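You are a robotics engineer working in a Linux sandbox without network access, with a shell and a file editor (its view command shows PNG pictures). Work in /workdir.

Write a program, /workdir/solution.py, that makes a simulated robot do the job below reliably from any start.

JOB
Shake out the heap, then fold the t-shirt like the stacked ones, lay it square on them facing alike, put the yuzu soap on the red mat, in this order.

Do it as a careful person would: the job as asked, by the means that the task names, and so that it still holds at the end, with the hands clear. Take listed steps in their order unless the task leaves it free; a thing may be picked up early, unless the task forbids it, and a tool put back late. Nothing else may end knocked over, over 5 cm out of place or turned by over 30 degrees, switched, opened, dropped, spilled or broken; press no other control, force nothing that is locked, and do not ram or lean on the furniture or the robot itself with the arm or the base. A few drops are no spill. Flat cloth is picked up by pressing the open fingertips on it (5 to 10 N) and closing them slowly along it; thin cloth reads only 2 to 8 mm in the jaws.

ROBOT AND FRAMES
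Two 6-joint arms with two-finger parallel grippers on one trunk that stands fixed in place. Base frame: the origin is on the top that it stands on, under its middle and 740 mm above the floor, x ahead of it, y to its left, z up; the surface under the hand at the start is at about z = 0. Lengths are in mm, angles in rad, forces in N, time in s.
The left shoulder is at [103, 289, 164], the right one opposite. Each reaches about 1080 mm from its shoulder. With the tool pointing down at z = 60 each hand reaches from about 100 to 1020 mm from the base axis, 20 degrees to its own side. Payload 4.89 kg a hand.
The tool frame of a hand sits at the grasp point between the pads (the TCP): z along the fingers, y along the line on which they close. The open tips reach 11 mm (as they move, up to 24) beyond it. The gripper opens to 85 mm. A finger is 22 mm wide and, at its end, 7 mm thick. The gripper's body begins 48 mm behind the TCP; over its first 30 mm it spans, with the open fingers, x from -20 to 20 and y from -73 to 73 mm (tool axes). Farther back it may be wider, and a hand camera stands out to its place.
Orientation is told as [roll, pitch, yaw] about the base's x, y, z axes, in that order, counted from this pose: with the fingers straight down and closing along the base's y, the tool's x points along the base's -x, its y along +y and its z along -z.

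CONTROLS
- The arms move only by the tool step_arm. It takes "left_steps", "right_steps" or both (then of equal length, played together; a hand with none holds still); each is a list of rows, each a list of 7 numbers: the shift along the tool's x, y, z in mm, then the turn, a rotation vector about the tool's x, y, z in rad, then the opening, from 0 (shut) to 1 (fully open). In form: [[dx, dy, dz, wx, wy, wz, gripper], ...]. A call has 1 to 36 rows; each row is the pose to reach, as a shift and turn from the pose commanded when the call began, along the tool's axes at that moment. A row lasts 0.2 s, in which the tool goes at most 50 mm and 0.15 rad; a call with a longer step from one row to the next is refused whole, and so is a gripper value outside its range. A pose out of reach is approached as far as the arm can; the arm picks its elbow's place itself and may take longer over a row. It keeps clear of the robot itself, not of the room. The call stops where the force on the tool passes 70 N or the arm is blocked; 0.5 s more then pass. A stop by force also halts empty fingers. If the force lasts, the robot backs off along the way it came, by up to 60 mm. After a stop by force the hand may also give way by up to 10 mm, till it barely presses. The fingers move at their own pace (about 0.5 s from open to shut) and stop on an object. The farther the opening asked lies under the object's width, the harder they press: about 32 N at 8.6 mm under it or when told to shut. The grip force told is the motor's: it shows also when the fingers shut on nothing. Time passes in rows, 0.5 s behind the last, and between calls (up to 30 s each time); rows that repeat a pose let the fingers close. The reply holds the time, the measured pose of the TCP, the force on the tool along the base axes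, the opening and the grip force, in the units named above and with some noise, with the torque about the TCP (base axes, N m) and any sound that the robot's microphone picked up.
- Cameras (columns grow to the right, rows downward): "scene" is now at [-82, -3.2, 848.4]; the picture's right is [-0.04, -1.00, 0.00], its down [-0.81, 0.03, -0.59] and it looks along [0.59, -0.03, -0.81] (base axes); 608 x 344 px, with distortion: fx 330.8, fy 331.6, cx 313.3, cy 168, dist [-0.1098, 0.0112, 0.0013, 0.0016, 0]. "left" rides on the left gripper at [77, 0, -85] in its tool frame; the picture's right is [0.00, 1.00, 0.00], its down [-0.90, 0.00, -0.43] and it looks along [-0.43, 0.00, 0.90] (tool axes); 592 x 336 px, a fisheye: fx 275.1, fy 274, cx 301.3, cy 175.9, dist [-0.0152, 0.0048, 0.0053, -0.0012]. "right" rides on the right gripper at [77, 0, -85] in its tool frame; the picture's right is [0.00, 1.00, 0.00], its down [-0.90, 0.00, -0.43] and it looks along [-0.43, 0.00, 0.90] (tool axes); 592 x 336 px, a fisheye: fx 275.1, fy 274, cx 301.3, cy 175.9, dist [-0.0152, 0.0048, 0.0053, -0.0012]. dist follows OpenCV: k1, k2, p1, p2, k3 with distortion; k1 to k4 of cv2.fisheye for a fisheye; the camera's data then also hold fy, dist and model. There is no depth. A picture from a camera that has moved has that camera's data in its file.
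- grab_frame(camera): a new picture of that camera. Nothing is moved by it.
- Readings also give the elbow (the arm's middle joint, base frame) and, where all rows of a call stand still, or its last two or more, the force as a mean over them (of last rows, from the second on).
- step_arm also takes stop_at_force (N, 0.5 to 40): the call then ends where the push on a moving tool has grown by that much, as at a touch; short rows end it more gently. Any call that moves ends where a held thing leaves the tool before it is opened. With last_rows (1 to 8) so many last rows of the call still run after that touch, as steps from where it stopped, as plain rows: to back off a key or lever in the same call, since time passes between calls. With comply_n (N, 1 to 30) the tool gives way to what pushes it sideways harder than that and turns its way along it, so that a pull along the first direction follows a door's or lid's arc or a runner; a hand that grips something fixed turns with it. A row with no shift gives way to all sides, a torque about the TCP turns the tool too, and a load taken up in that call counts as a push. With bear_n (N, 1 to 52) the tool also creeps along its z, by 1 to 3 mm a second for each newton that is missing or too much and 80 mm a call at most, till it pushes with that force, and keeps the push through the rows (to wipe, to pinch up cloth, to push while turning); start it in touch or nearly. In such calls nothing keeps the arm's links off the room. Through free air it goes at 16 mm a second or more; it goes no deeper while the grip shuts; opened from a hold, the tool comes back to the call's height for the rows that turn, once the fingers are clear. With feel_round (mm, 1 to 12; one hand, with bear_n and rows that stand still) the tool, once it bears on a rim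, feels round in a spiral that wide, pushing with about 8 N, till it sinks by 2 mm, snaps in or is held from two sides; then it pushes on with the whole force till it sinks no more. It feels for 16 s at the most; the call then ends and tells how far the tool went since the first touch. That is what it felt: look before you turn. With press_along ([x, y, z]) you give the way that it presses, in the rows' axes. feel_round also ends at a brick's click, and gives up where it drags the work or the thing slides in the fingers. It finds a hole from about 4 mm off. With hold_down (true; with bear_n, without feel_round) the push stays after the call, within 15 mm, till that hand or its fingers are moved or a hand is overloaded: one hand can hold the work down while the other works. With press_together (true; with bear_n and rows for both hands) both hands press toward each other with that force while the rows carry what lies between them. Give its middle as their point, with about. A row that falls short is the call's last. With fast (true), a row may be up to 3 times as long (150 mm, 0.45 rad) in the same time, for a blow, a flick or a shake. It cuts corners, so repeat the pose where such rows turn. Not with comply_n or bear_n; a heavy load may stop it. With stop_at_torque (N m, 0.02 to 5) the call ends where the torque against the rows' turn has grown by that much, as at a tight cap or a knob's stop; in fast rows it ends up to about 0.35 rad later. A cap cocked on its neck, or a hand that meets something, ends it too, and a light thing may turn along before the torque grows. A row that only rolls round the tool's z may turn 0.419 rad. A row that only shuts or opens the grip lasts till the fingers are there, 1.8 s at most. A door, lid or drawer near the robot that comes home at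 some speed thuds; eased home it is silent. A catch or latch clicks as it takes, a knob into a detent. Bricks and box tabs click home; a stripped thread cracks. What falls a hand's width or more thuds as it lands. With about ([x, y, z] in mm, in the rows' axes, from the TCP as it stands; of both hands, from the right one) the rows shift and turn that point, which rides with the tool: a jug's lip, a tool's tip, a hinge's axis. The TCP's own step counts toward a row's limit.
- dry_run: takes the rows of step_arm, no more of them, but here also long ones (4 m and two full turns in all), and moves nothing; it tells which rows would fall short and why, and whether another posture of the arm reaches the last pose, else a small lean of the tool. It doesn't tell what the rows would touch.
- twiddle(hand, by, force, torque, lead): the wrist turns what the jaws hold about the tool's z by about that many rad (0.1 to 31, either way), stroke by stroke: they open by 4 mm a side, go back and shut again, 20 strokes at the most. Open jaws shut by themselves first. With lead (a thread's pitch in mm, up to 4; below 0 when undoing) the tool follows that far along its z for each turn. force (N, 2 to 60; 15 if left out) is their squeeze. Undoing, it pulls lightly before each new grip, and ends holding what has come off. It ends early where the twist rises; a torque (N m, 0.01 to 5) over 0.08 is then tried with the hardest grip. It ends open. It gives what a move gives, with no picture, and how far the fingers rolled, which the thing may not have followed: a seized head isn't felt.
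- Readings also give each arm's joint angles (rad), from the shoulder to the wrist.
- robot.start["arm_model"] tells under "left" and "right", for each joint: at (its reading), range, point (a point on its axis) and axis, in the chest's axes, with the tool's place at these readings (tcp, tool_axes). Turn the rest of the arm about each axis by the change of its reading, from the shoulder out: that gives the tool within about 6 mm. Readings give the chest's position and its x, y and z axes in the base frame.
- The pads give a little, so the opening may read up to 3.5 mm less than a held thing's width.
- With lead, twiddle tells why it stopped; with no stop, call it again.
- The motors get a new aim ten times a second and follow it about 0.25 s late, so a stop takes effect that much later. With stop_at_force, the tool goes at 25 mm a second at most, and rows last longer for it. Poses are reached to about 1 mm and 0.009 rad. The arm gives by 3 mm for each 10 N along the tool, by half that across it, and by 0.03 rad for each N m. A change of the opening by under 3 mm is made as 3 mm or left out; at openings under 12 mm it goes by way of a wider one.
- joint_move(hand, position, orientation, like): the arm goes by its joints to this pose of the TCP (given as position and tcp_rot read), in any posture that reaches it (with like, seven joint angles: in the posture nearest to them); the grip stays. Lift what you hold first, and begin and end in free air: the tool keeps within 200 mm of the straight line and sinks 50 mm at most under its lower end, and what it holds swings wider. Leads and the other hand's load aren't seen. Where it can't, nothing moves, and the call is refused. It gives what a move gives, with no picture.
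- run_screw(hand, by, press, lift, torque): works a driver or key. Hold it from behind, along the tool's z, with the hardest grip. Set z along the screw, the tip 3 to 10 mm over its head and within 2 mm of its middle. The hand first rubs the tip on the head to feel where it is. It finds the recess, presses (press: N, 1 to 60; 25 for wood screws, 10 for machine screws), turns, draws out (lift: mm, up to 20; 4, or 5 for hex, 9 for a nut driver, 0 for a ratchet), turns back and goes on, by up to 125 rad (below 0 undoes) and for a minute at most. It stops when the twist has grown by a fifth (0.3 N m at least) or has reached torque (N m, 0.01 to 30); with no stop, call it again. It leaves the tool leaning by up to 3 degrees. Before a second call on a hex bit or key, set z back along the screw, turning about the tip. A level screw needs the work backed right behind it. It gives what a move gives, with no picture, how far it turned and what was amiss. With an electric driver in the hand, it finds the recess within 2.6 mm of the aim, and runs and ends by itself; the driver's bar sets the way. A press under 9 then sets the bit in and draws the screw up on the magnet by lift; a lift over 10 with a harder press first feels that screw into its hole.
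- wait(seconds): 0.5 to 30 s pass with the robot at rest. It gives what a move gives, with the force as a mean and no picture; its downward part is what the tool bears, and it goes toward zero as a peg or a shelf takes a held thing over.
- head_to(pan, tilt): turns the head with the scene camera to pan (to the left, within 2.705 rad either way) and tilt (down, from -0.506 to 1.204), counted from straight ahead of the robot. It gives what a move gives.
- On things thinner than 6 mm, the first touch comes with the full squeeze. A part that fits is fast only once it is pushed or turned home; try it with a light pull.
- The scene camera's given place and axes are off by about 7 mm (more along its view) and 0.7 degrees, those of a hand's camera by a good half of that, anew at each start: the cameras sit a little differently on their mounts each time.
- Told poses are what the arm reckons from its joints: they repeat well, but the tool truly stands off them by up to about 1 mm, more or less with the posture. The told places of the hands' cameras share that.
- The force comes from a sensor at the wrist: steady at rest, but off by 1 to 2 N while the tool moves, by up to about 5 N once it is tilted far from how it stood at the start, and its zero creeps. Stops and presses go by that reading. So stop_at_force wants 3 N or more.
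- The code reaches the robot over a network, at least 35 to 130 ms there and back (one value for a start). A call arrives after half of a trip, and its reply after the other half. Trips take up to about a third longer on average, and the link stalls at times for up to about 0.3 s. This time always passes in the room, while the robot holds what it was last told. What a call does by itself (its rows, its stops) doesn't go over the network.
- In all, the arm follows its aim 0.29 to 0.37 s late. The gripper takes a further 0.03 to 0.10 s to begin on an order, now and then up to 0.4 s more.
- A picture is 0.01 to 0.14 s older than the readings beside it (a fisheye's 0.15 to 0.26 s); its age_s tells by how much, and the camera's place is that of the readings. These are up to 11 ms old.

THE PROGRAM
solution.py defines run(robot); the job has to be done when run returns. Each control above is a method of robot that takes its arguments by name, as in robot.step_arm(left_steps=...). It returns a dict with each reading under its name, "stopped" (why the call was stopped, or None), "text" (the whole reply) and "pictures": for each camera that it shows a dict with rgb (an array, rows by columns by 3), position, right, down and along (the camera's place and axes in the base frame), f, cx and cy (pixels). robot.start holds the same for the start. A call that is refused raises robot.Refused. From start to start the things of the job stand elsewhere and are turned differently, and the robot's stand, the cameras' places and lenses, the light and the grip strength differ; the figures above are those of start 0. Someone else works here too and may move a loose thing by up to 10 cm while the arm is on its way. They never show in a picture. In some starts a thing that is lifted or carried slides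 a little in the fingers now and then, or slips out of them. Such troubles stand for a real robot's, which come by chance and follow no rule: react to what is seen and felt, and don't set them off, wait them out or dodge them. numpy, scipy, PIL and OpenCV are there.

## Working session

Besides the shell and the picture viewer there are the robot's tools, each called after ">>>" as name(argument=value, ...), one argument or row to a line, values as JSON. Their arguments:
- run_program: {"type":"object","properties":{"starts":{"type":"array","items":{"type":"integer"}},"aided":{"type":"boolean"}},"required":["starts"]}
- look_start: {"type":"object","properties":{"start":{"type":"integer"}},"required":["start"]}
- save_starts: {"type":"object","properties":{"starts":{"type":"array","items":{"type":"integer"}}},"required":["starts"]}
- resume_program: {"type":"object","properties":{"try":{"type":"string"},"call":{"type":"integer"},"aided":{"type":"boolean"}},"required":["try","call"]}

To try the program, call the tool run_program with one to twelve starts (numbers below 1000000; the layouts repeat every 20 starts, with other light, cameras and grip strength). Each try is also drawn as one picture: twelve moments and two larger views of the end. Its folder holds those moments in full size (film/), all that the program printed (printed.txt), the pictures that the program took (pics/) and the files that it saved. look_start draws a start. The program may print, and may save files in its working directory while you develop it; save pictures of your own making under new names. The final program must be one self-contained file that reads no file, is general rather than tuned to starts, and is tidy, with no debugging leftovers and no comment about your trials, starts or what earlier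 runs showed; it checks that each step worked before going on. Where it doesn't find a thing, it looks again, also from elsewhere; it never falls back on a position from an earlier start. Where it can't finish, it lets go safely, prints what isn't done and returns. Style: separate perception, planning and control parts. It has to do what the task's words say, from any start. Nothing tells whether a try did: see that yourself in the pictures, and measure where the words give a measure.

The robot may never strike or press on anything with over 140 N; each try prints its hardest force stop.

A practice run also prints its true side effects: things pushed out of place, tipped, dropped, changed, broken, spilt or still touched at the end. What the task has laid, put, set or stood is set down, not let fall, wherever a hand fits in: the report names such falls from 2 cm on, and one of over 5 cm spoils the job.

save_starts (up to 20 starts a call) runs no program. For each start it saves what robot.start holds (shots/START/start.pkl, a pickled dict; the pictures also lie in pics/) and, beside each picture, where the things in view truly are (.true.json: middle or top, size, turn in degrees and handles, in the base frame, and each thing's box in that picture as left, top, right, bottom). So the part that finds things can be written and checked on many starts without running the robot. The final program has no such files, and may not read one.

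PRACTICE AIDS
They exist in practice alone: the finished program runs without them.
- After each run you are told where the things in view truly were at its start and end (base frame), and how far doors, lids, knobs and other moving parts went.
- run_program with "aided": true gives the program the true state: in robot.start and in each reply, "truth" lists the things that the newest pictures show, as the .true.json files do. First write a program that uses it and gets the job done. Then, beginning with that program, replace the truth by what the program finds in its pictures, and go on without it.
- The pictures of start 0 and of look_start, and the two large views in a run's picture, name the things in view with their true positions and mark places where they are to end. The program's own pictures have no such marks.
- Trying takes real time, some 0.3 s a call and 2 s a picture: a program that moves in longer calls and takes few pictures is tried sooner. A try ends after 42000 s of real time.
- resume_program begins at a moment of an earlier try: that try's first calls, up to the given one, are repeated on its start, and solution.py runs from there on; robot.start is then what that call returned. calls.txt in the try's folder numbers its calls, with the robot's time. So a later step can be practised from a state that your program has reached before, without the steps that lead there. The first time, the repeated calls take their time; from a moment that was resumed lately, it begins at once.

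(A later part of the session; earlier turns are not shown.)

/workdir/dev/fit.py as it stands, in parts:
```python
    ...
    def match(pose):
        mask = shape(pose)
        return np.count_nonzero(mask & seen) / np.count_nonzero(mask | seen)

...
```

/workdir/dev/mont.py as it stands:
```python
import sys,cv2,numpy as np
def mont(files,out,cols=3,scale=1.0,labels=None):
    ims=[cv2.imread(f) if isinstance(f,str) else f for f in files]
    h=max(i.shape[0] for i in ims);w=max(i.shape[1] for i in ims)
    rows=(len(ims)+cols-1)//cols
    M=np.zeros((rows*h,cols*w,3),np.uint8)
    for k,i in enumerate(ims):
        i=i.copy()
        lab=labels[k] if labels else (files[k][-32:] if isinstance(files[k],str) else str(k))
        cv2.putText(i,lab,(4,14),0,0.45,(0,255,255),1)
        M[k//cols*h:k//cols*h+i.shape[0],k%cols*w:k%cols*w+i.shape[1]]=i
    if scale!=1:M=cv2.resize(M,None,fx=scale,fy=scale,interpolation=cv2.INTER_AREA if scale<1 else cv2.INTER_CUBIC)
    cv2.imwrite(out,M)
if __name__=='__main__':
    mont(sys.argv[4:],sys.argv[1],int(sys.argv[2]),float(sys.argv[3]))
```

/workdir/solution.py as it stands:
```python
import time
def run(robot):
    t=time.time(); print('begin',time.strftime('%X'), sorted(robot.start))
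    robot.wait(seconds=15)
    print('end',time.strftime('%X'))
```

```bash
cd /workdir/dev; cat fit.py cal.py t9.py tl.py; ls . ../runs
```

```text
HALF_SHIRT = np.array([(-235, 175), (48, 175), (50, 222), (140, 268), (207, 150), (235, 60)], float)
FLAT_SHIRT = np.vstack([HALF_SHIRT, [(222, 0)], HALF_SHIRT[::-1] * (1, -1)])
HEM_CORNERS, SLEEVE_TIPS = [0, -1], [3, -4]
Lay = namedtuple("Lay", "match slant corners clearances outline")

def fit_lay(shirt, forward):
    offsets = np.linspace(-110, 110, 12)
    centre = shirt.points.mean(0)
    slope, reach = np.polyfit(offsets, np.maximum(extent(shirt.points, centre, forward, offsets), 0), 1)
    crease = Box(centre + reach * forward, heading(angle_of(forward) - np.arctan(slope)), 0, 0)
    grid = Grid((-500, -400), (1, 400), 5.0)
    seen = grid.fill(crease.local(shirt.outline))
    middle = grid.points[seen].mean(0)[1]

    def halves(slant, depth, shift):
        flat = FLAT_SHIRT @ np.stack([heading(slant), left_of(heading(slant))]) + (depth, shift)
        return flat, flat * (-1, 1)

    def shape(pose):
        return np.logical_or(*map(grid.fill, halves(*pose)))

    def match(pose):
        mask = shape(pose)
        return np.count_nonzero(mask & seen) / np.count_nonzero(mask | seen)

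    poses = [vec(slant, depth, middle - grid.points[shape((slant, depth, 0))][:, 1].mean())
             for slant in np.linspace(-np.pi / 2, np.pi / 2, 25) for depth in np.arange(-220, 130, 20)]
    fits=[]
    for pose in sorted(poses, key=match)[-6:]:
        for step in (1, 1, 0.5, 0.5, 0.25):
            pose = max((pose + step * (np.array(way) - 1) * (0.06, 10, 10) for way in np.ndindex(3, 3, 3)), key=match)
        fits.append(pose)
    pose = max(fits, key=match)
    flat, mirrored = halves(*pose)
    near = np.where(flat[:, :1] < 0, flat, mirrored)
    clear = [-cv2.pointPolygonTest(flat.astype(np.float32), tuple(p), True) for p in mirrored]
    return Lay(match(pose), pose, np.array([crease.point(*p) for p in near]), np.array(clear), [np.array([crease.point(*p) for p in h]) for h in (flat,mirrored)])
PAD_LENGTH = 37.0
def camera_error(picture, position, axes, opening):
    """How far a hand's camera sits from its told place, along the tool's axes; it shows in where the fingers appear."""
    inner, end = opening / 2 + 1, tip_reach(opening) - PAD_LENGTH
    probes = [(y + step * dy, z + step * dz, step) for step in (1, -1) for y, z, dy, dz in
              [(inner, end + z, 1, 0) for z in range(3, 34, 5)] + [(inner + 6, end + z, -1, 0) for z in range(3, 22, 5)]
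              + [(inner + y, end, 0, 1.5) for y in (1.5, 2.5, 3.5, 4.5)]]
    points, signs = zip(*[(vec(FINGER_WIDTH / 2, side * y, z), sign) for y, z, sign in probes for side in (1, -1)])
    light = np.log(picture["rgb"].sum(-1, dtype=np.float32) + 20)
    errors = np.array(list(np.ndindex(31, 31, 31))) * 0.7 - 10.5
    pixels = project(picture, position + (np.array(points) - errors[:, None]) @ axes.T).astype(np.float32)
    v=cv2.remap(light, pixels[..., 0], pixels[..., 1], cv2.INTER_LINEAR)
    n=len(signs)//2
    sc=np.clip(v[:,:n]-v[:,n:],-0.4,0.4).mean(1)
    w=sc>sc.max()-0.01
    return errors[w].mean(0), sc.max()
from tl import *
import time
exec(open('fit.py').read())
G=Grid((180,-230),(780,520),2.)
ims=[];labs=[]
for f in [f for p in sys.argv[2:] for f in files(p)]:
    d=load(f)
    if 'links' not in d: d['links']=[]
    v,c=cloth_of(d);s=Shirt(TABLE.points[c],TABLE.outline(c),[]);t0=time.time();L=fit_lay(s,AHEAD);dt=time.time()-t0
    im=canvas(d,G);t=d['truth']['blue t-shirt'];K=np.array(t['own_corners'])[:,:2]
    for h in L.outline: poly(im,h,(0,255,255),G)
    for k,q in enumerate(K): dot(im,q,(0,0,255) if k<2 else (255,0,255),3,G)
    for i in HEM_CORNERS+SLEEVE_TIPS:
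        p=uv(L.corners[i],G);cv2.putText(im,('H' if i in HEM_CORNERS else 'S')+f'{L.clearances[i]:.0f}',p,0,0.5,(255,255,255),1)
    ims.append(im);labs.append(name(f)[:8]+f' m{L.match:.2f} s{np.degrees(L.slant[0]):.0f} d{L.slant[1]:.0f} a{len(s.points)*6.25/1000:.0f}')
print(dt)
mont(ims,sys.argv[1],6,0.85,labs)
import glob,pickle,json,sys
exec(open('/workdir/dev/src/a_base.py').read()+open('/workdir/dev/src/b_see.py').read())
from mont import mont
np.set_printoptions(precision=1,suppress=True,linewidth=200)
load=lambda f:pickle.load(open(f,'rb'))
files=lambda p:sorted(glob.glob('/workdir/runs/'+p+'.pkl'),key=lambda f:(len(f.split('/')[-2]),f))
name=lambda f:f.split('_start')[1][:-4]
def cloth_of(d):
    v=View(d['pic'],TABLE,TABLE.lifted(CLOTH_Z),d['links']);y=TABLE.points[...,1];x=TABLE.points[...,0]
    r=[c for c in v.cloths((x<830)&(x>110)&(y<560)) if TABLE.points[c][:,1].mean()>-200]
    return v,(r or v.cloths((y>-200)&(x>110)))[0]
G=Grid((130,-250),(830,550),2.)
def canvas(d,G=G):
    px=project(d['pic'],G.lifted(CLOTH_Z)).astype(np.float32);return cv2.remap(d['pic']['rgb'],px[...,0],px[...,1],cv2.INTER_LINEAR)[::-1,::-1,::-1].copy()
def uv(p,G=G): return tuple(np.round((np.array(G.shape)-1-(p-G.low)/G.cell)[::-1]).astype(int).tolist())
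def dot(im,p,c,r=3,G=G): cv2.circle(im,uv(p,G),r,c,1)
def line(im,p,q,c,G=G): cv2.line(im,uv(p,G),uv(q,G),c,1)
def poly(im,P,c,G=G): [line(im,p,q,c,G) for p,q in zip(P,np.roll(P,1,0))]
.:
a.png
b.png
build.sh
build_exp.sh
cal.py
caps.py
e.py
fit.py
kin.py
ld.py
lib0.py
m0.txt
m1.txt
mk.py
mock.py
mockout
mont.py
old
pv.py
src
story.py
t.py
t1.py
t10.py
t11.py
t12.py
t2.py
t3.py
t4.py
t5.py
t6.py
t7.py
t8.py
t9.py
tl.py

../runs:
003_start0
004_start0
004_start1
004_start8
005_start0
005_start1
005_start10
005_start11
005_start2
005_start3
005_start4
005_start5
005_start6
005_start7
005_start8
005_start9
006_start0
007_start10
007_start11
007_start12
007_start13
007_start14
007_start15
007_start16
007_start17
007_start18
007_start19
007_start8
007_start9
008_start18
009_start17
```

```bash
cd /workdir/dev; cat mock.py mk.py pv.py story.py; python3 story.py 007 | cut -c1-260 | head -80
```

```text
"""cheap stand-in for the robot: ideal arms + single layer PBD cloth"""
import sys,pickle,json,time,os,numpy as np,cv2,scipy.sparse as sp
sys.path.insert(0,'/workdir/dev')
from scipy.spatial.transform import Rotation as Rot
from scipy.spatial import Delaunay
import kin,caps
from lib0 import project as proj,rpy,R0,ext
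HALF=np.array([(-235,0),(-235,175),(48,175),(50,222),(140,268),(207,150),(235,60),(222,0)],float)
POLY=np.vstack([HALF,HALF[-2:0:-1]*[1,-1]])
class Refused(Exception):pass
class Cloth:
    def __init__(s):
        b=[]
        for p,q in zip(POLY,np.roll(POLY,-1,0)):
            n=max(1,int(round(np.linalg.norm(q-p)/24)));b+=[p+(q-p)*i/n for i in range(n)]
        P32=POLY.astype(np.float32)
        for i,x in enumerate(np.arange(-214,235,21)):
            for y in np.arange(-288+12*(i%2),290,24):
                if cv2.pointPolygonTest(P32,(float(x),float(y)),True)>13:b.append((x,y))
        s.uv=np.array(b);T=Delaunay(s.uv).simplices
        s.T=T=np.array([t for t in T if cv2.pointPolygonTest(P32,tuple(map(float,s.uv[t].mean(0))),True)>1])
        E={}
        for t in T:
            for k in range(3):E.setdefault(tuple(sorted((t[k],t[(k+1)%3]))),[]).append(t[(k+2)%3])
        e=list(E);bend=[v for v in E.values() if len(v)==2]
        s.e=np.array(e+bend);s.k=np.r_[np.full(len(e),.27),np.full(len(bend),.0012)]
        m=len(s.e);s.D=sp.csr_matrix((np.r_[np.ones(m),-np.ones(m)],(np.r_[np.arange(m),np.arange(m)],np.r_[s.e[:,0],s.e[:,1]])));s.Dt=s.D.T.tocsr()
        s.L=np.linalg.norm(s.D@s.uv,axis=1);s.x=np.c_[s.uv,np.zeros(len(s.uv))];s.v=s.x*0;s.stamp=np.zeros(len(s.x));s.t=0
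        s.key=[np.linalg.norm(s.uv-p,axis=1).argmin() for p in[(-235,175),(-235,-175),(140,-268),(140,268),(222,0)]]
    def step(s,dur,pins,floor):
        if not pins and np.abs(s.v).max()<4:return
        n=int(dur/0.00125);dt=dur/n;x,v=s.x,s.v;fl=floor(x);st=[x[i].copy() for i,_ in pins]
        for it in range(n):
            v[:,2]-=9810*dt;v*=1-2.5*dt;y=x+v*dt
            for _ in range(2):
                d=s.D@y;l=np.sqrt((d*d).sum(1))+1e-9;y-=s.Dt@(d*(s.k*(1-s.L/l))[:,None])
                for (i,p),a in zip(pins,st):y[i]=a+(p-a)*(it+1)/n
            pen=np.maximum(fl-y[:,2],0);y[:,2]+=np.minimum(pen,.3);sl=y[:,:2]-x[:,:2]
            y[:,:2]-=sl*np.minimum(1,.7*np.minimum(pen,.02)/(np.sqrt((sl*sl).sum(1))+1e-9))[:,None]
            v=(y-x)/dt;x=y
        s.x,s.v=x,v;s.t+=dur;s.stamp[x[:,2]>fl+8]=s.t
class Robot:
    Refused=Refused
    def __init__(s,n,out=None,state='heap',slip=0.,miss=0.,seed=0):
        s.rng=np.random.default_rng(n+1000*seed);s.out=out;s.k=0;s.t=0;s.slip=slip;s.miss=miss;s.log=[]
        st=pickle.load(open(f'/workdir/shots/{n%20}/start.pkl','rb'));s.st=st;T={}
        for c in['scene','left','right']:
            for t in json.load(open(f'/workdir/shots/{n%20}/pics/000_{c}.true.json'))['things']:T[t['name']]=t
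        s.soap=np.array(T['yuzu soap']['centre']);s.soapR=Rot.from_euler('z',T['yuzu soap']['yaw'],degrees=True).as_matrix();s.soapheld=None
        a=np.radians(T['red mat']['yaw']);s.U=np.array([[np.cos(a),np.sin(a)],[-np.sin(a),np.cos(a)]]);s.mat=np.array(T['red mat']['top'][:2])
        s.P={h:np.array(st[h+'_position']) for h in('left','right')};s.R={h:rpy(*st[h+'_tcp_rot']) for h in s.P};s.g={h:1. for h in s.P};s.hold={h:None for h in s.P}
        s.q={h:kin.ik(h,s.P[h],s.R[h],kin.q0(h))[0] for h in s.P};s.head=list(st['head pan, tilt']);s.F={h:np.zeros(3) for h in s.P}
        s.c=c=Cloth();ctr=np.array(T['blue t-shirt']['centre'][:2])
        if state=='heap':
            c.x=c.x@Rot.from_euler('z',s.rng.uniform(0,6.3)).as_matrix().T+[*ctr,0];i=np.array([s.rng.integers(len(c.x))]);p=c.x[i].copy()
            for k in range(30):c.step(.1,[(i,p+(np.r_[ctr,650]-p)*min(1,k/15))],lambda x:0*x[:,0])
            for k in range(26):c.step(.1,[(i,np.array([[*(ctr+25*np.array([np.cos(k*.7),np.sin(k*.7)])),650-k*25]]))],lambda x:0*x[:,0])
            for k in range(8):c.step(.1,[],lambda x:0*x[:,0])
            c.x[:,:2]+=ctr-c.x[:,:2].mean(0)
        else:
            cx,cy,deg,up=state;c.x=(c.x*[1,1 if up else -1,1])@Rot.from_euler('z',deg,degrees=True).as_matrix().T+[cx,cy,0]
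        c.v*=0
        s.start=s.read();s.start['arm_model']=kin.AM;s.start['pictures']={k:s.render(k) for k in('scene','left','right')}
    def rect(s,u,v,a,b):return np.array([s.mat+np.array([u+i*a/2,v+j*b/2])@s.U for i,j in[(1,1),(1,-1),(-1,-1),(-1,1)]])
    def floor(s,x):
        q=(x[:,:2]-s.mat)@s.U.T
        return np.where((abs(q[:,0]+178)<110)&(abs(q[:,1])<122),46.,0.)
    def read(s,stopped=None,note=''):
        r={'stopped':stopped,'text':note+'time_s','time_s':round(s.t,1),'pictures':{},'chest position':[0,0,164.],'head pan, tilt':s.head}
        for h in s.P:
            w=85*s.g[h]
            if s.hold[h] is not None:w=max(w,6.)
            if s.soapheld and s.soapheld[0]==h:w=37.
            q=s.q[h];r.update({h+'_position':s.P[h].tolist(),h+'_tcp_rot':Rot.from_matrix(s.R[h]@R0).as_euler('xyz').tolist(),h+'_gripper_width':w,h+'_grip_force':30. if s.g[h]<.05 else 0.,h+'_ft_force':s.F[h].tolist(),h+'_joint angles':[q[0],q[1],0,*q[2:]]})
        K=np.round(s.c.x[s.c.key]).tolist()
        r['truth']=[{'name':'blue t-shirt','centre':s.c.x.mean(0).tolist(),'own_corners':K[:4],'neck':K[4],'lies_open':0},{'name':'yuzu soap','centre':s.soap.tolist(),'yaw':np.degrees(np.arctan2(s.soapR[1,0],s.soapR[0,0]))},{'name':'red mat','top':[*s.mat,6],'yaw':np.degrees(np.arctan2(s.U[0,1],s.U[0,0]))}]
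        return r
    def tension(s):
        if any(v is None for v in s.hold.values()):return 0
        a,b=s.hold['left'][0],s.hold['right'][0]
        return max(0,np.linalg.norm(s.P['left']-s.P['right'])-np.linalg.norm(s.c.uv[a].mean(0)-s.c.uv[b].mean(0)))*.8
    def sim(s,dur):
        s.t+=dur;pins=[(v[0],s.P[h]+v[1]@s.R[h].T) for h,v in s.hold.items() if v is not None]
        s.c.step(dur,pins,s.floor)
        if s.soapheld:h,p,R=s.soapheld;s.soap=s.P[h]+s.R[h]@p;s.soapR=s.R[h]@R
    def poses(s,k):
        out={}
        for h in s.P:
            if k.get(h+'_steps'):out[h]=[(s.P[h]+s.R[h]@np.array(r[:3]),s.R[h]@Rot.from_rotvec(r[3:6]).as_matrix(),r[6]) for r in k[h+'_steps']]
        return out
    def _dry_run(s,**k):
        W=s.poses(k);cur={h:(s.P[h],s.R[h]) for h in s.P};q=dict(s.q);s.t+=.1
        for i in range(len(next(iter(W.values())))):
            n=4;new=dict(cur)
            for j in range(1,n+1):
                for h in W:
                    P,R=cur[h];new[h]=(P+(W[h][i][0]-P)*j/n,R@Rot.from_rotvec(Rot.from_matrix(R.T@W[h][i][1]).as_rotvec()*j/n).as_matrix())
                    q[h],e,a=kin.ik(h,*new[h],q[h])
                    if e>3 or a>.03:return{'text':h+' hand would fall short'}
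                if caps.clear(new)<0:return{'text':'hand would fall short'}
            cur=new
        return{'text':'ok'}
    def step_arm(s,fast=False,stop_at_force=None,bear_n=None,**k):
        W=s.poses(k);n=len(next(iter(W.values())));m=3 if fast else 1;stop=None;note=''
        if not 1<=n<=36 or any(len(w)!=n for w in W.values()) or (fast and bear_n):raise Refused('rows')
        for h,w in W.items():
            last=(s.P[h],s.R[h])
            for p,R,g in w:
                if np.linalg.norm(p-last[0])>50*m or Rot.from_matrix(last[1].T@R).magnitude()>.15*m or not 0<=g<=1:raise Refused('row steps farther than a row can')
                last=(p,R)
        worst=99
        for i in range(n):
            sub=max(1,int(max(np.linalg.norm(W[h][i][0]-s.P[h]) for h in W)/5)) if stop_at_force else 1;A=dict(s.P)
            for j in range(1,sub+1):
                for h in W:
                    p,R,g=W[h][i];p=A[h]+(p-A[h])*j/sub;low=ext(85*g)*-R[2,2]+s.floor(p[None])[0]
                    if s.soapheld and s.soapheld[0]==h:low=max(low,s.P[h][2]-s.soap[2]+12+(6 if np.linalg.norm(p[:2]-s.mat)<60 else 0))
                    if bear_n:p=np.r_[p[:2],low]
                    s.F[h]=np.array([0,0,max(0,low-p[2])*3.3])
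                    if s.F[h][2]>40:s.log.append(f'PRESS {h} {s.F[h][2]:.0f} t={s.t:.0f}')
                    if stop_at_force and s.F[h][2]>0:stop='the force on the tool changed by as much as was asked'
                    s.q[h],e,a=kin.ik(h,p,R,s.q[h])
                    if e>4 or a>.05:s.log.append(f'SHORT {h} {np.round(p)} {e:.0f} t={s.t:.0f}');p,R=kin.fk(h,s.q[h])[:2];note='short by '
                    s.P[h],s.R[h]=p,R;tip=p+R[:,2]*20
                    if g<.1<=s.g[h] and s.rng.random()>=s.miss:
                        d=(s.c.x-tip)@R;i_=np.where((abs(d[:,0])<17)&(abs(d[:,1])<20)&(abs(d[:,2])<45))[0]
                        if len(i_):s.hold[h]=(i_,((s.c.x[i_]-p)@R)*[1,.7,0]+[0,0,20])
                    if g*85<38<=s.g[h]*85 and np.linalg.norm((s.soap-p)[:2])<20 and p[2]<s.soap[2]+32:s.soapheld=(h,R.T@(s.soap-p)*[1,0,1],R.T@s.soapR)
                    if g*85>38 and s.soapheld and s.soapheld[0]==h:s.soapheld=None;s.soap[2]=12+(6 if np.linalg.norm(p[:2]-s.mat)<60 else 0)
                    if g>.15:s.hold[h]=None
                    s.g[h]=g
                    if s.hold[h] is not None and p[2]>100 and s.rng.random()<s.slip:s.hold[h]=None;stop='the held thing left the tool';s.log.append(f'slip t={s.t:.0f}')
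                f=s.tension()
                if f>0:u=(s.P['left']-s.P['right']);u/=np.linalg.norm(u);s.F['left']=-f*u;s.F['right']=f*u
                if f>25:s.log.append(f'TENSION {f:.0f} t={s.t:.0f}')
                if stop_at_force and f>stop_at_force:stop='the force on the tool changed by as much as was asked'
                s.sim(.2)
                if stop:break
            c=caps.clear({h:(s.P[h],s.R[h]) for h in s.P})
            if c<worst:worst=c;where={h:np.round(s.P[h]).tolist() for h in s.P}
            if stop:break
        if worst<3:s.log.append(f'CLEARANCE {worst:.0f} {where} t={s.t:.0f}')
        s.sim(.3);s.sim(.3);return s.read(stop,note)
    def wait(s,seconds):s.sim(seconds);return s.read()
    def head_to(s,pan,tilt):s.head=[pan,tilt];s.sim(1.);return s.read()
    def grab_frame(s,camera):
        s.t+=.1;return{'pictures':{camera:s.render(camera)},'truth':s.read()['truth']}
    def render(s,cam):
        c={k:v for k,v in s.st['pictures'][cam].items() if k!='rgb'}
        if cam=='scene':
            M=Rot.from_euler('yz',[s.head[1],s.head[0]]).as_matrix();c.update(right=-M[:,1],down=-M[:,2],along=M[:,0])
        else:
            R=s.R[cam];c.update(position=s.P[cam]+R@[77,0,-85],right=R[:,1],down=R@[-.903,0,-.43],along=R@[-.43,0,.903])
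        H,W=s.st['pictures'][cam]['rgb'].shape[:2];im=np.full((H,W,3),(45,14,10),np.uint8)
        def poly(P,col,n=1):
            P=np.asarray(P,float)
            if n>1:P=np.vstack([p+(q-p)*np.arange(n)[:,None]/n for p,q in zip(P,np.roll(P,-1,0))])
            uv=proj(c,P);uv=uv[uv[:,0]!=-99] if n>1 else uv
            if len(uv)>2 and (n>1 or (uv!=-99).all()):cv2.fillPoly(im,[np.round(uv*8).astype(np.int32)],col,cv2.LINE_8,3)
        z=lambda P,h:np.c_[P,np.full(len(P),h)]
        if cam=='scene' or c['position'][2]>300:
            im2=im.copy();gx,gy=np.meshgrid(np.arange(-100,770,3.),np.arange(-750,590,3.));uv=proj(c,np.dstack([gx,gy,0*gx])).reshape(-1,2).round().astype(int);ok=(uv[:,0]>=0)&(uv[:,0]<W)&(uv[:,1]>=0)&(uv[:,1]<H)
            m=np.zeros((H,W),np.uint8);m[uv[ok,1],uv[ok,0]]=1;im[cv2.morphologyEx(m,cv2.MORPH_CLOSE,np.ones((5,5)))>0]=(160,118,80)
        else:im[:]=(160,118,80)
        poly(z(s.rect(-123,0,360,310),10),(48,34,28),20);poly(z(s.rect(0,0,90,120),6),(215,62,50),10)
        poly(z(s.rect(-178,0,215,244),42),(82,120,155),20)
        th=np.linspace(0,6.28,24);poly(z(s.mat+(np.c_[np.cos(th),np.sin(th)]*45+[-178,-35])@s.U,46),(250,240,212))
        B=np.array([[i*29,j*19,k*12] for i in(1,-1) for j in(1,-1) for k in(1,-1)])@s.soapR.T+s.soap;uv=proj(c,B)
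        if (uv!=-99).all():cv2.fillConvexPoly(im,cv2.convexHull(np.round(uv*8).astype(np.int32)),(235,175,50),8,3);poly(np.array([[23,13,12],[23,-13,12],[-23,-13,12],[-23,13,12]])@s.soapR.T+s.soap,(250,240,212))
        C=s.c;X=C.x[C.T];N=np.cross(X[:,1]-X[:,0],X[:,2]-X[:,0]);N/=np.linalg.norm(N,axis=1)[:,None]+1e-9;ctr=X.mean(1)
        front=(N*(c['position']-ctr)).sum(1)>0;pr=np.linalg.norm(C.uv[C.T].mean(1)-[83,0],axis=1)<45;UV=proj(c,X)
        for i in np.argsort(np.maximum(ctr[:,2]-s.floor(ctr),8)+C.stamp[C.T].mean(1)*1e-3):
            if (UV[i]!=-99).all():cv2.fillConvexPoly(im,np.round(UV[i]*8).astype(np.int32),tuple((np.array((250,240,212) if front[i] and pr[i] else (82,120,155))*(.65+.35*abs(N[i,2]))).tolist()),8,3)
        for h in s.P:
            a=caps.aik(h,s.P[h],s.R[h])
            for k,(p,q,r) in enumerate(a['caps'] if a else []):
                if h==cam and k>5:continue
                for t in np.linspace(0,1,16):
                    m=p+(q-p)*t;uv=proj(c,m);d=np.linalg.norm(m-c['position'])
                    if uv[0]!=-99:cv2.circle(im,tuple(uv.astype(int).tolist()),int(r/d*c['f']),(150,195,210) if k in(1,3,5) else (60,55,52),-1)
        if cam!='scene':
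            for k in(1,-1):
                y=k*(s.g[cam]*42.5+3.5);e=ext(85*s.g[cam])
                uv=proj(c,s.P[cam]+np.array([[i*11,y+j*3.5,zz] for i in(1,-1) for j in(1,-1) for zz in(e,-40)])@s.R[cam].T);cv2.fillConvexPoly(im,cv2.convexHull(uv[uv[:,0]!=-99].astype(np.int32)),(55,50,45))
        im=np.clip(cv2.GaussianBlur(im,(0,0),.7)+s.rng.normal(0,2,im.shape),0,255).astype(np.uint8);c['rgb']=im
        if s.out and cam=='scene':s.k+=1;pass
        return c
def go(n,file='/workdir/solution.py',**k):
    import runpy,shutil
    out=f'/workdir/dev/mockout/{n}';shutil.rmtree(out,ignore_errors=True);os.makedirs(out);os.chdir(out)
    r=Robot(n,out,**k);t=time.time()
    try:runpy.run_path(file)['run'](r)
    finally:
        r.render('scene');print('mock',n,'sim %.0f real %.0f'%(r.t,time.time()-t));L=r.log;print('\n'.join([l for i,l in enumerate(L) if i==0 or l[:5]!=L[i-1][:5] or int(l.split('t=')[1])-int(L[i-1].split('t=')[1])>3][:12]))
    return r
if __name__=='__main__':
    for n in sys.argv[1:]:go(int(n))
import sys,mock,numpy as np,runpy,os,shutil,time
def go(n,stage,state,**k):
    out=f'/workdir/dev/mockout/{n}';shutil.rmtree(out,ignore_errors=True);os.makedirs(out);os.chdir(out)
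    r=mock.Robot(n,out,state=state,**k);G={};exec(compile(open('/workdir/solution.py').read(),'solution','exec'),G);J=G['Job'];so=J.shake_out;first=[1]
    def shake_out(self):
        if first: first.pop();return eval(stage,G,{'self':self})
        raise SystemExit
    if stage:J.shake_out=shake_out
    try:G['run'](r)
    except SystemExit:print('restart')
    print('mock',n,'sim %.0f'%r.t);L=r.log;print('\n'.join([l for i,l in enumerate(L) if i==0 or l[:5]!=L[i-1][:5] or int(l.split('t=')[1])-int(L[i-1].split('t=')[1])>3][:12]))
    os.system(f'grep -E "^FAILED|measure_body|= hang|Traceback" {out}/log.txt')
if __name__=='__main__':
    mode,*N=sys.argv[1:]
    for n in map(int,N):
        if mode=='heap':go(n,None,'heap')
        if mode=='hem':go(n,'self.spread_by_hem(self.look_at_shirt(),heading(.2))',(470,120,11,n%2))
        if mode=='flat':go(n,'self.fold_sides()',(445,115,180,0))
"""pv.py out cols scale [plan:x0:y0:x1:y1:cell[:z]] patterns...  montage of pickled pictures"""
import sys,glob,pickle,cv2,numpy as np,re
sys.path.insert(0,'/workdir/dev')
from mont import mont
exec(open('/workdir/dev/src/a_base.py').read())
def load(f): return pickle.load(open(f,'rb'))
def show(f,plan=None,z=5,marks=True):
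    d=load(f);p=d['pic'];t=d['truth'].get('blue t-shirt') if d.get('truth') else None
    K=np.array(t['own_corners']+[t['neck']],float) if t and marks and 'own_corners' in t else []
    if plan is None:
        im=p['rgb'][...,::-1].copy();uv=project(p,K) if len(K) else []
    else:
        px=project(p,plan.lifted(z)).astype(np.float32);im=cv2.remap(p['rgb'],px[...,0],px[...,1],cv2.INTER_LINEAR)[::-1,::-1,::-1].copy()
        uv=(np.array(plan.shape)-1-(K[:,:2]-plan.low)/plan.cell)[:,::-1] if len(K) else []
    for k,q in enumerate(uv):
        if abs(q).max()<900: cv2.circle(im,tuple(np.round(q).astype(int).tolist()),3,[(0,0,255),(0,255,0),(255,0,255),(0,255,255),(255,255,255)][k],1)
    return im
def label(f):
    a,b=f.split('/')[-2:];b=b[:-4].replace('look_at_shirt','L').replace('spread_','').replace('_scene','').replace('shake_out.','')
    return a.split('start')[-1]+'/'+b[1:]
if __name__=='__main__':
    out,cols,scale,*pats=sys.argv[1:];plan=None;z=5
    if pats[0].startswith('plan'):
        v=[float(q) for q in pats[0].split(':')[1:]] or [150,-250,800,500,1.5];plan=Grid(v[:2],v[2:4],v[4]);pats=pats[1:];z=(v+[5])[5]
    fs=[f for p in pats for f in sorted(glob.glob(('/workdir/runs/' if p[0]!='/' else '')+p+'.pkl'),key=lambda f:(len(f.split('/')[-2]),f))]
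    mont([show(f,plan,z) for f in fs],out,int(cols),float(scale),[label(f) for f in fs])
import sys,glob,re
for d in sorted(glob.glob(f'/workdir/runs/{sys.argv[1]}_start*'),key=lambda f:(len(f),f)):
    out=[];t=0;last=None
    for l in open(d+'/log.txt'):
        m=re.match(r'  t=([\d.]+) real=(\d+) (\S*)',l)
        if m:
            t=float(m[1]);real=m[2];st=[s for s in m[3].split('.') if s.startswith(('spread','fold_','put_','park','shake'))];st=st[-1] if st else last
            if st!=last: out.append(f'[{t:.0f} {st.replace("spread_","")}]');last=st
            if 'short by' in l: out.append('SHORT'+re.search(r'short by ([\d]+)',l)[1])
            if 'sound' in l: out.append('SOUND')
        if l.startswith('FAILED'): out.append('FAIL:'+' '.join(l.split()[2:])[:48].upper())
        if l.startswith('= hang '): out.append('hang'+l[8:11])
        if l.startswith('= hanging_print True'): out.append('PRINT')
        if l.startswith('= measure_body'): out.append('body'+'/'.join(re.findall(r'(\d+)\.\d+\)? ?',l.split(']')[-1])) if 'None' not in l else 'bodyNone')
        if l.startswith('Traceback'): out.append('CRASH')
    print(d.split('start')[1],'real',real,' '.join(out),'\n')
8 real 5399 [4 park_soap] [31 shake_out] [34 across] hang511 [88 by_sleeves] [91 across] hang429 [131 by_sleeves] [133 shake_out] [134 across] hang425 [186 by_sleeves] [188 shake_out] [189 across] hang425 [240 by_sleeves] [243 across] hang502 FAIL:SHIRT DID NO

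9 real 5007 [4 park_soap] [33 shake_out] [36 across] hang507 [88 by_sleeves] [90 across] hang533 [127 by_sleeves] hang472 [157 by_hem] hang335 [180 fold_sides] body474/340/2 [211 fold_in_half] body476/207/37 [241 put_on_stack] body237/222/5 [271 put_soap_on_ma

10 real 4806 [6 park_soap] [32 shake_out] [34 across] hang441 [85 by_sleeves] [86 across] hang571 [124 by_sleeves] hang508 [154 by_hem] hang329 [178 fold_sides] body478/340/10 [208 fold_in_half] body479/217/10 [225 put_on_stack] body247/227/10 FAIL:NO SQUARELY

11 real 5047 [5 park_soap] [32 shake_out] [34 across] hang534 [87 by_sleeves] hang515 [113 by_hem] hang341 [138 fold_sides] body468/330/5 SHORT7 FAIL:A HAND DID NOT GET WHERE IT WAS SENT [167 put_down] [171 shake_out] [175 across] hang529 [229 by_sleeves] [231

12 real 4928 [6 park_soap] [33 shake_out] [35 across] hang420 [89 by_sleeves] [92 across] hang452 [132 by_sleeves] [134 across] hang557 [175 by_sleeves] hang507 [205 by_hem] hang332 [229 fold_sides] body472/340/2 [261 fold_in_half] body475/222/5 FAIL:SHIRT DID

13 real 5265 [4 park_soap] [30 shake_out] [32 across] hang524 [87 by_sleeves] [89 shake_out] [92 across] hang528 [146 by_sleeves] [149 across] hang522 [190 by_sleeves] [191 across] hang508 [230 by_sleeves] [231 shake_out] [233 across] hang564 FAIL:SHIRT DID NO

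14 real 4829 [4 park_soap] FAIL:STOPPED IN ROW 14 (LEFT HAND): THE FORCE ON THE  [41 shake_out] [43 across] hang473 [95 by_sleeves] hang468 [123 by_hem] hang368 [149 fold_sides] body421/384/50 [151 by_hem] hang405 FAIL:THE SHIRT DOES NOT COME FLAT BY ITS HEM [

15 real 4654 [4 park_soap] [31 shake_out] [34 across] hang546 [86 by_sleeves] hang491 [116 by_hem] hang332 [141 fold_sides] body480/347/7 SHORT3 FAIL:A HAND DID NOT GET WHERE IT WAS SENT [173 put_down] [177 shake_out] [179 across] hang495 [230 by_sleeves] hang

16 real 5635 [4 park_soap] [31 shake_out] [32 across] hang511 [82 by_sleeves] hang478 [115 by_hem] hang440 FAIL:THE SHIRT DOES NOT COME FLAT BY ITS HEM [129 put_down] [140 shake_out] [142 across] hang475 [190 by_sleeves] [192 across] hang381 [229 by_sleeves] [

17 real 4568 [6 park_soap] [34 shake_out] [37 across] hang533 [90 by_sleeves] [93 across] hang523 [134 by_sleeves] hang496 [161 by_hem] hang338 [186 fold_sides] body485/342/5 [218 fold_in_half] body487/222/4 [236 put_on_stack] body243/237/15 FAIL:NO SQUARELY F

18 real 4852 [6 park_soap] [34 shake_out] [37 across] hang460 [90 by_sleeves] [92 across] hang487 [134 by_sleeves] hang534 [164 by_hem] hang346 [188 fold_sides] body476/340/2 [221 fold_in_half] body477/220/10 [252 put_on_stack] body232/235/14 SHORT7 FAIL:A HAN

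19 real 4648 [5 park_soap] FAIL:STOPPED IN ROW 30 (LEFT HAND): THE HELD THING LE [48 shake_out] [51 across] hang517 [100 by_sleeves] hang518 [128 by_hem] hang335 [150 fold_sides] body483/345/2 [181 fold_in_half] body487/227/9 SHORT3 FAIL:A HAND DID NOT GET WHE
```

```bash
cd /workdir/dev; set -f; python3 t9.py a.png '007_*/*spread_by_sleeves.look*' ; python3 t9.py b.png '007_*/d???_look_at_shirt*'; ls ../runs/007_start8 | head -80
```

```text
0.09299159049987793
0.09322237968444824
calls.txt
d001_survey_scene.pkl
d002_park_soap.look_at_shirt_scene.pkl
d003_park_soap_scene.pkl
d004_park_soap.move_soap.search_soap_left.pkl
d005_park_soap.move_soap.take_soap_left.pkl
d006_park_soap.move_soap.take_soap_left.pkl
d007_park_soap.move_soap.search_soap_left.pkl
d008_shake_out.look_at_shirt_scene.pkl
d009_shake_out.spread_across.pinch_right.pkl
d010_shake_out.spread_across.trail_scene.pkl
d011_shake_out.spread_across.pinch_left.pkl
d012_shake_out.spread_across.trail_scene.pkl
d013_shake_out.spread_across.pinch_right.pkl
d014_shake_out.spread_across+hang_scene.pkl
d015_spread_by_sleeves.look_at_shirt_scene.pkl
d016_spread_by_sleeves.spread_across.pinch_right.pkl
d017_spread_by_sleeves.spread_across.trail_scene.pkl
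d018_spread_by_sleeves.spread_across.pinch_left.pkl
d019_spread_by_sleeves.spread_across+hang_scene.pkl
d020_spread_by_sleeves.look_at_shirt_scene.pkl
d021_shake_out.look_at_shirt_scene.pkl
d022_shake_out.spread_across.pinch_left.pkl
d023_shake_out.spread_across.trail_scene.pkl
d024_shake_out.spread_across.pinch_right.pkl
d025_shake_out.spread_across.trail_scene.pkl
d026_shake_out.spread_across.pinch_left.pkl
d027_shake_out.spread_across+hang_scene.pkl
d028_spread_by_sleeves.look_at_shirt_scene.pkl
d029_shake_out.look_at_shirt_scene.pkl
d030_shake_out.spread_across.pinch_left.pkl
d031_shake_out.spread_across.trail_scene.pkl
d032_shake_out.spread_across.pinch_right.pkl
d033_shake_out.spread_across.trail_scene.pkl
d034_shake_out.spread_across.pinch_left.pkl
d035_shake_out.spread_across+hang_scene.pkl
d036_spread_by_sleeves.look_at_shirt_scene.pkl
d037_spread_by_sleeves.spread_across.pinch_right.pkl
d038_spread_by_sleeves.spread_across.trail_scene.pkl
d039_spread_by_sleeves.spread_across.pinch_left.pkl
d040_spread_by_sleeves.spread_across+hang_scene.pkl
d041_+end_scene.pkl
film.png
log.txt
printed.txt
solution.py
```

View /workdir/dev/a.png

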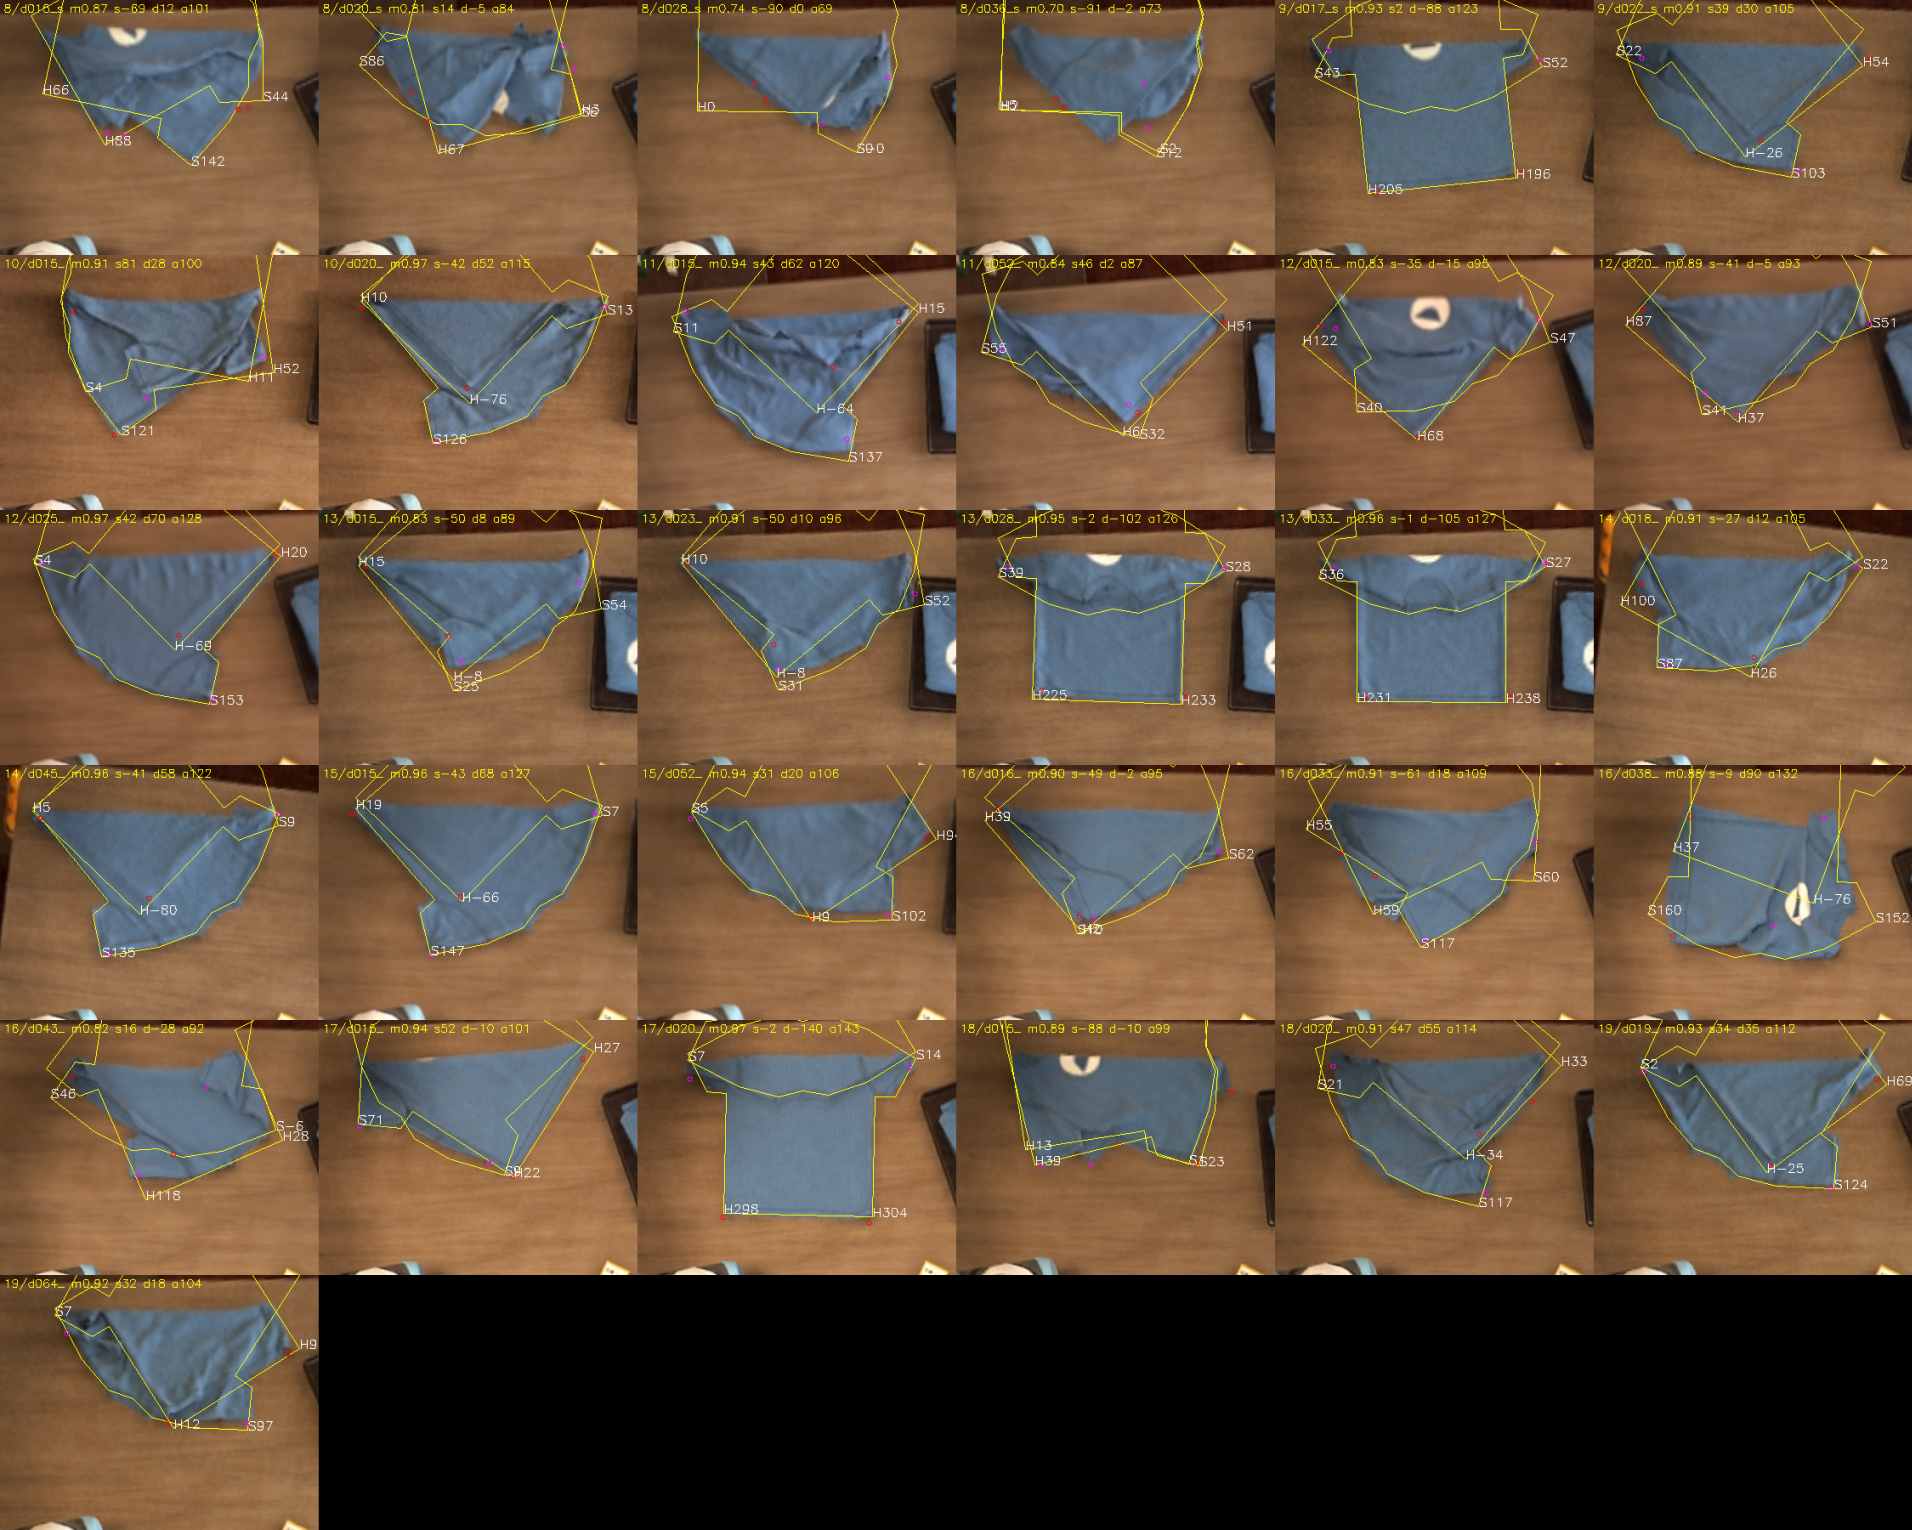

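View /workdir/dev/b.png

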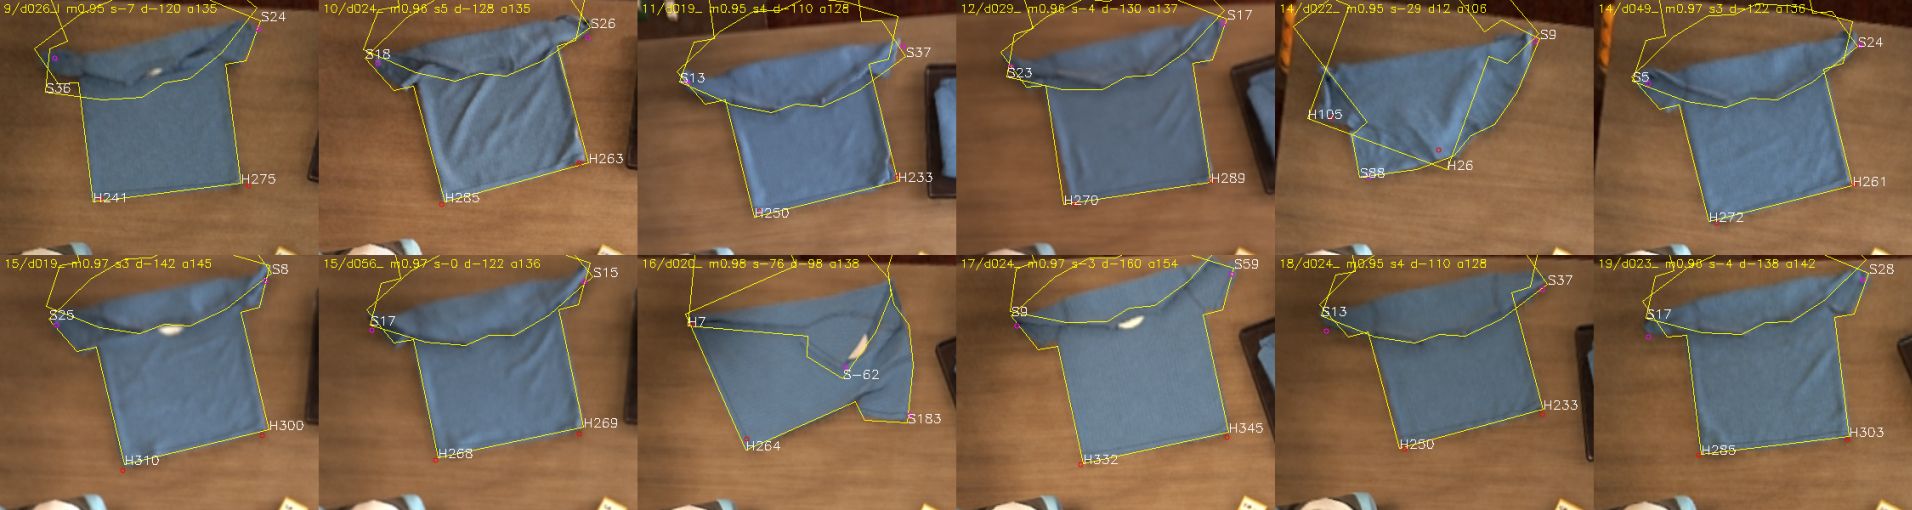

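```bash
cd /workdir/dev; set -f; python3 pv.py a.png 4 0.8 '007_start9/*put_on*' '007_start9/*check*' '007_start18/*put_on*'; set +f; python3 - <<'P'
import re,glob,numpy as np
F=[]
for d in glob.glob('/workdir/runs/007_*'):
    for l in open(d+'/log.txt'):
        m=re.match(r'  t=([\d.]+) real=\d+ (\S*pinch) ',l)
        if m:
            for h,p,f,w in re.findall(r'([lr]):\[(.*?)\] F\[(.*?)\] w([\d.]+)',l):
                p=np.array(p.split(),float);f=np.array(f.split(),float)
                if p[2]<45 and float(w)>35: F.append((f[2],p[2],m[2]))
F.sort();print(len(F),F[-15:],np.percentile([f[0] for f in F],[10,50,90]))
P
grep -A14 "FAILED.*ROW\|FAILED.*row 14" ../runs/007_start14/log.txt | head -30 | cut -c1-220; grep -B12 "FAILED.*row 14" ../runs/007_start14/log.txt | cut -c1-260
```

```text
204 [(np.float64(8.0), np.float64(26.0), 'put_on_stack.pinch'), (np.float64(8.0), np.float64(27.0), 'shake_out.spread_across.pinch'), (np.float64(8.0), np.float64(27.0), 'shake_out.spread_across.pinch'), (np.float64(8.0), np.float64(27.0), 'shake_out.spread_across.pinch'), (np.float64(8.0), np.float64(28.0), 'put_on_stack.pinch'), (np.float64(8.0), np.float64(28.0), 'shake_out.spread_across.pinch'), (np.float64(8.0), np.float64(28.0), 'shake_out.spread_across.pinch'), (np.float64(8.0), np.float64(29.0), 'put_on_stack.pinch'), (np.float64(8.0), np.float64(29.0), 'put_on_stack.pinch'), (np.float64(9.0), np.float64(27.0), 'spread_by_sleeves.spread_across.pinch'), (np.float64(9.0), np.float64(28.0), 'shake_out.spread_across.pinch'), (np.float64(9.0), np.float64(29.0), 'put_on_stack.pinch'), (np.float64(10.0), np.float64(28.0), 'shake_out.spread_across.pinch'), (np.float64(11.0), np.float64(26.0), 'put_on_stack.pinch'), (np.float64(11.0), np.float64(28.0), 'spread_by_sleeves.spread_across.pinch')]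 [0. 1. 6.]
FAILED park_soap.move_soap stopped in row 14 (left hand): the force on the tool passed its limit at 70 N (the readings are from after the stop); the commanded pose is now the measured one
  t=19.2 real=39 park_soap.move_soap l:[362. 274. 118.] F[-0. -0. -0.] w65.6 r:[ 400. -130.  423.] F[ 0. -0. -0.] w30.4 
  t=20.8 real=42 park_soap.move_soap.search_soap l:[363. 274. 274.] F[-0.  0. -0.] w75.7 r:[ 400. -130.  423.] F[ 0. -0.  0.] w30.4 
PIC d007_park_soap.move_soap.search_soap_left
= find_soap ([363.35 273.25] [ 0.89 -0.45] 62.39 43.60)
  t=22.7 real=46 park_soap.move_soap.take_soap l:[362. 274. 124.] F[-0.  0.  1.] w75.7 r:[ 400. -130.  423.] F[ 0. -0.  0.] w30.4 
PIC d008_park_soap.move_soap.take_soap_left
= find_soap ([365.55 272.9 ] [ 0.89 -0.45] 61.04 41.59)
  t=24.0 real=50 park_soap.move_soap.take_soap l:[366. 272.  69.] F[0. 0. 2.] w75.7 r:[ 399. -130.  423.] F[ 0. -0.  0.] w30.4 
PIC d009_park_soap.move_soap.take_soap_left
= find_soap ([365.65 272.85] [ 0.89 -0.45] 59.70 40.25)
  t=25.0 real=52 park_soap.move_soap.take_soap l:[366. 273.  56.] F[0. 1. 1.] w75.7 r:[ 400. -130.  423.] F[ 0.  0. -0.] w30.4 
  t=27.1 real=56 park_soap.move_soap.take_soap l:[366. 274.  19.] F[-1.  0.  1.] w75.7 r:[ 400. -130.  423.] F[0. 0. 0.] w30.4 
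  t=28.2 real=58 park_soap.move_soap.take_soap l:[366. 273.  28.] F[-0.  0. -0.] w38.1 r:[ 400. -130.  423.] F[0. 0. 0.] w30.4 
  t=32.1 real=69 park_soap.move_soap l:[ 160. -170.   42.] F[0. 0. 1.] w38.1 r:[ 400. -130.  423.] F[ 0.  0. -0.] w30.4 
PIC d004_park_soap.move_soap.search_soap_left
= find_soap ([564.23 402.85] [ 0.14 -0.99] 63.00 46.24)
  t=8.8 real=14 park_soap.move_soap.take_soap l:[564. 403. 124.] F[0. 1. 1.] w75.7 r:[ 400. -130.  423.] F[ 0. -0. -0.] w30.4 
PIC d005_park_soap.move_soap.take_soap_left
= find_soap ([564.08 401.49] [ 0.15 -0.99] 64.47 40.51)
  t=10.2 real=18 park_soap.move_soap.take_soap l:[564. 401.  69.] F[-0.  1.  0.] w75.7 r:[ 400. -130.  423.] F[-0. -0.  0.] w30.4 
PIC d006_park_soap.move_soap.take_soap_left
= find_soap ([564.47 401.51] [ 0.15 -0.99] 66.83 40.85)
  t=11.2 real=20 park_soap.move_soap.take_soap l:[565. 402.  56.] F[-0.  1.  2.] w75.7 r:[ 400. -130.  423.] F[ 0. -0. -0.] w30.4 
  t=13.3 real=23 park_soap.move_soap.take_soap l:[564. 402.  19.] F[-0.  0.  1.] w75.7 r:[ 400. -130.  423.] F[ 0. -0. -0.] w30.4 
  t=14.4 real=26 park_soap.move_soap.take_soap l:[564. 402.  28.] F[ 0.  0. -0.] w38.1 r:[ 400. -130.  423.] F[-0. -0. -0.] w30.4 
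  t=17.7 real=36 park_soap.move_soap l:[362. 273.  44.] F[0. 0. 1.] w38.4 r:[ 400. -130.  423.] F[ 0. -0.  0.] w30.4 stopped in row 14 (left hand): the force on the tool passed its limit at 70 N (the readings are from after the
FAILED park_soap.move_soap stopped in row 14 (left hand): the force on the tool passed its limit at 70 N (the readings are from after the stop); the commanded pose is now the measured one
```

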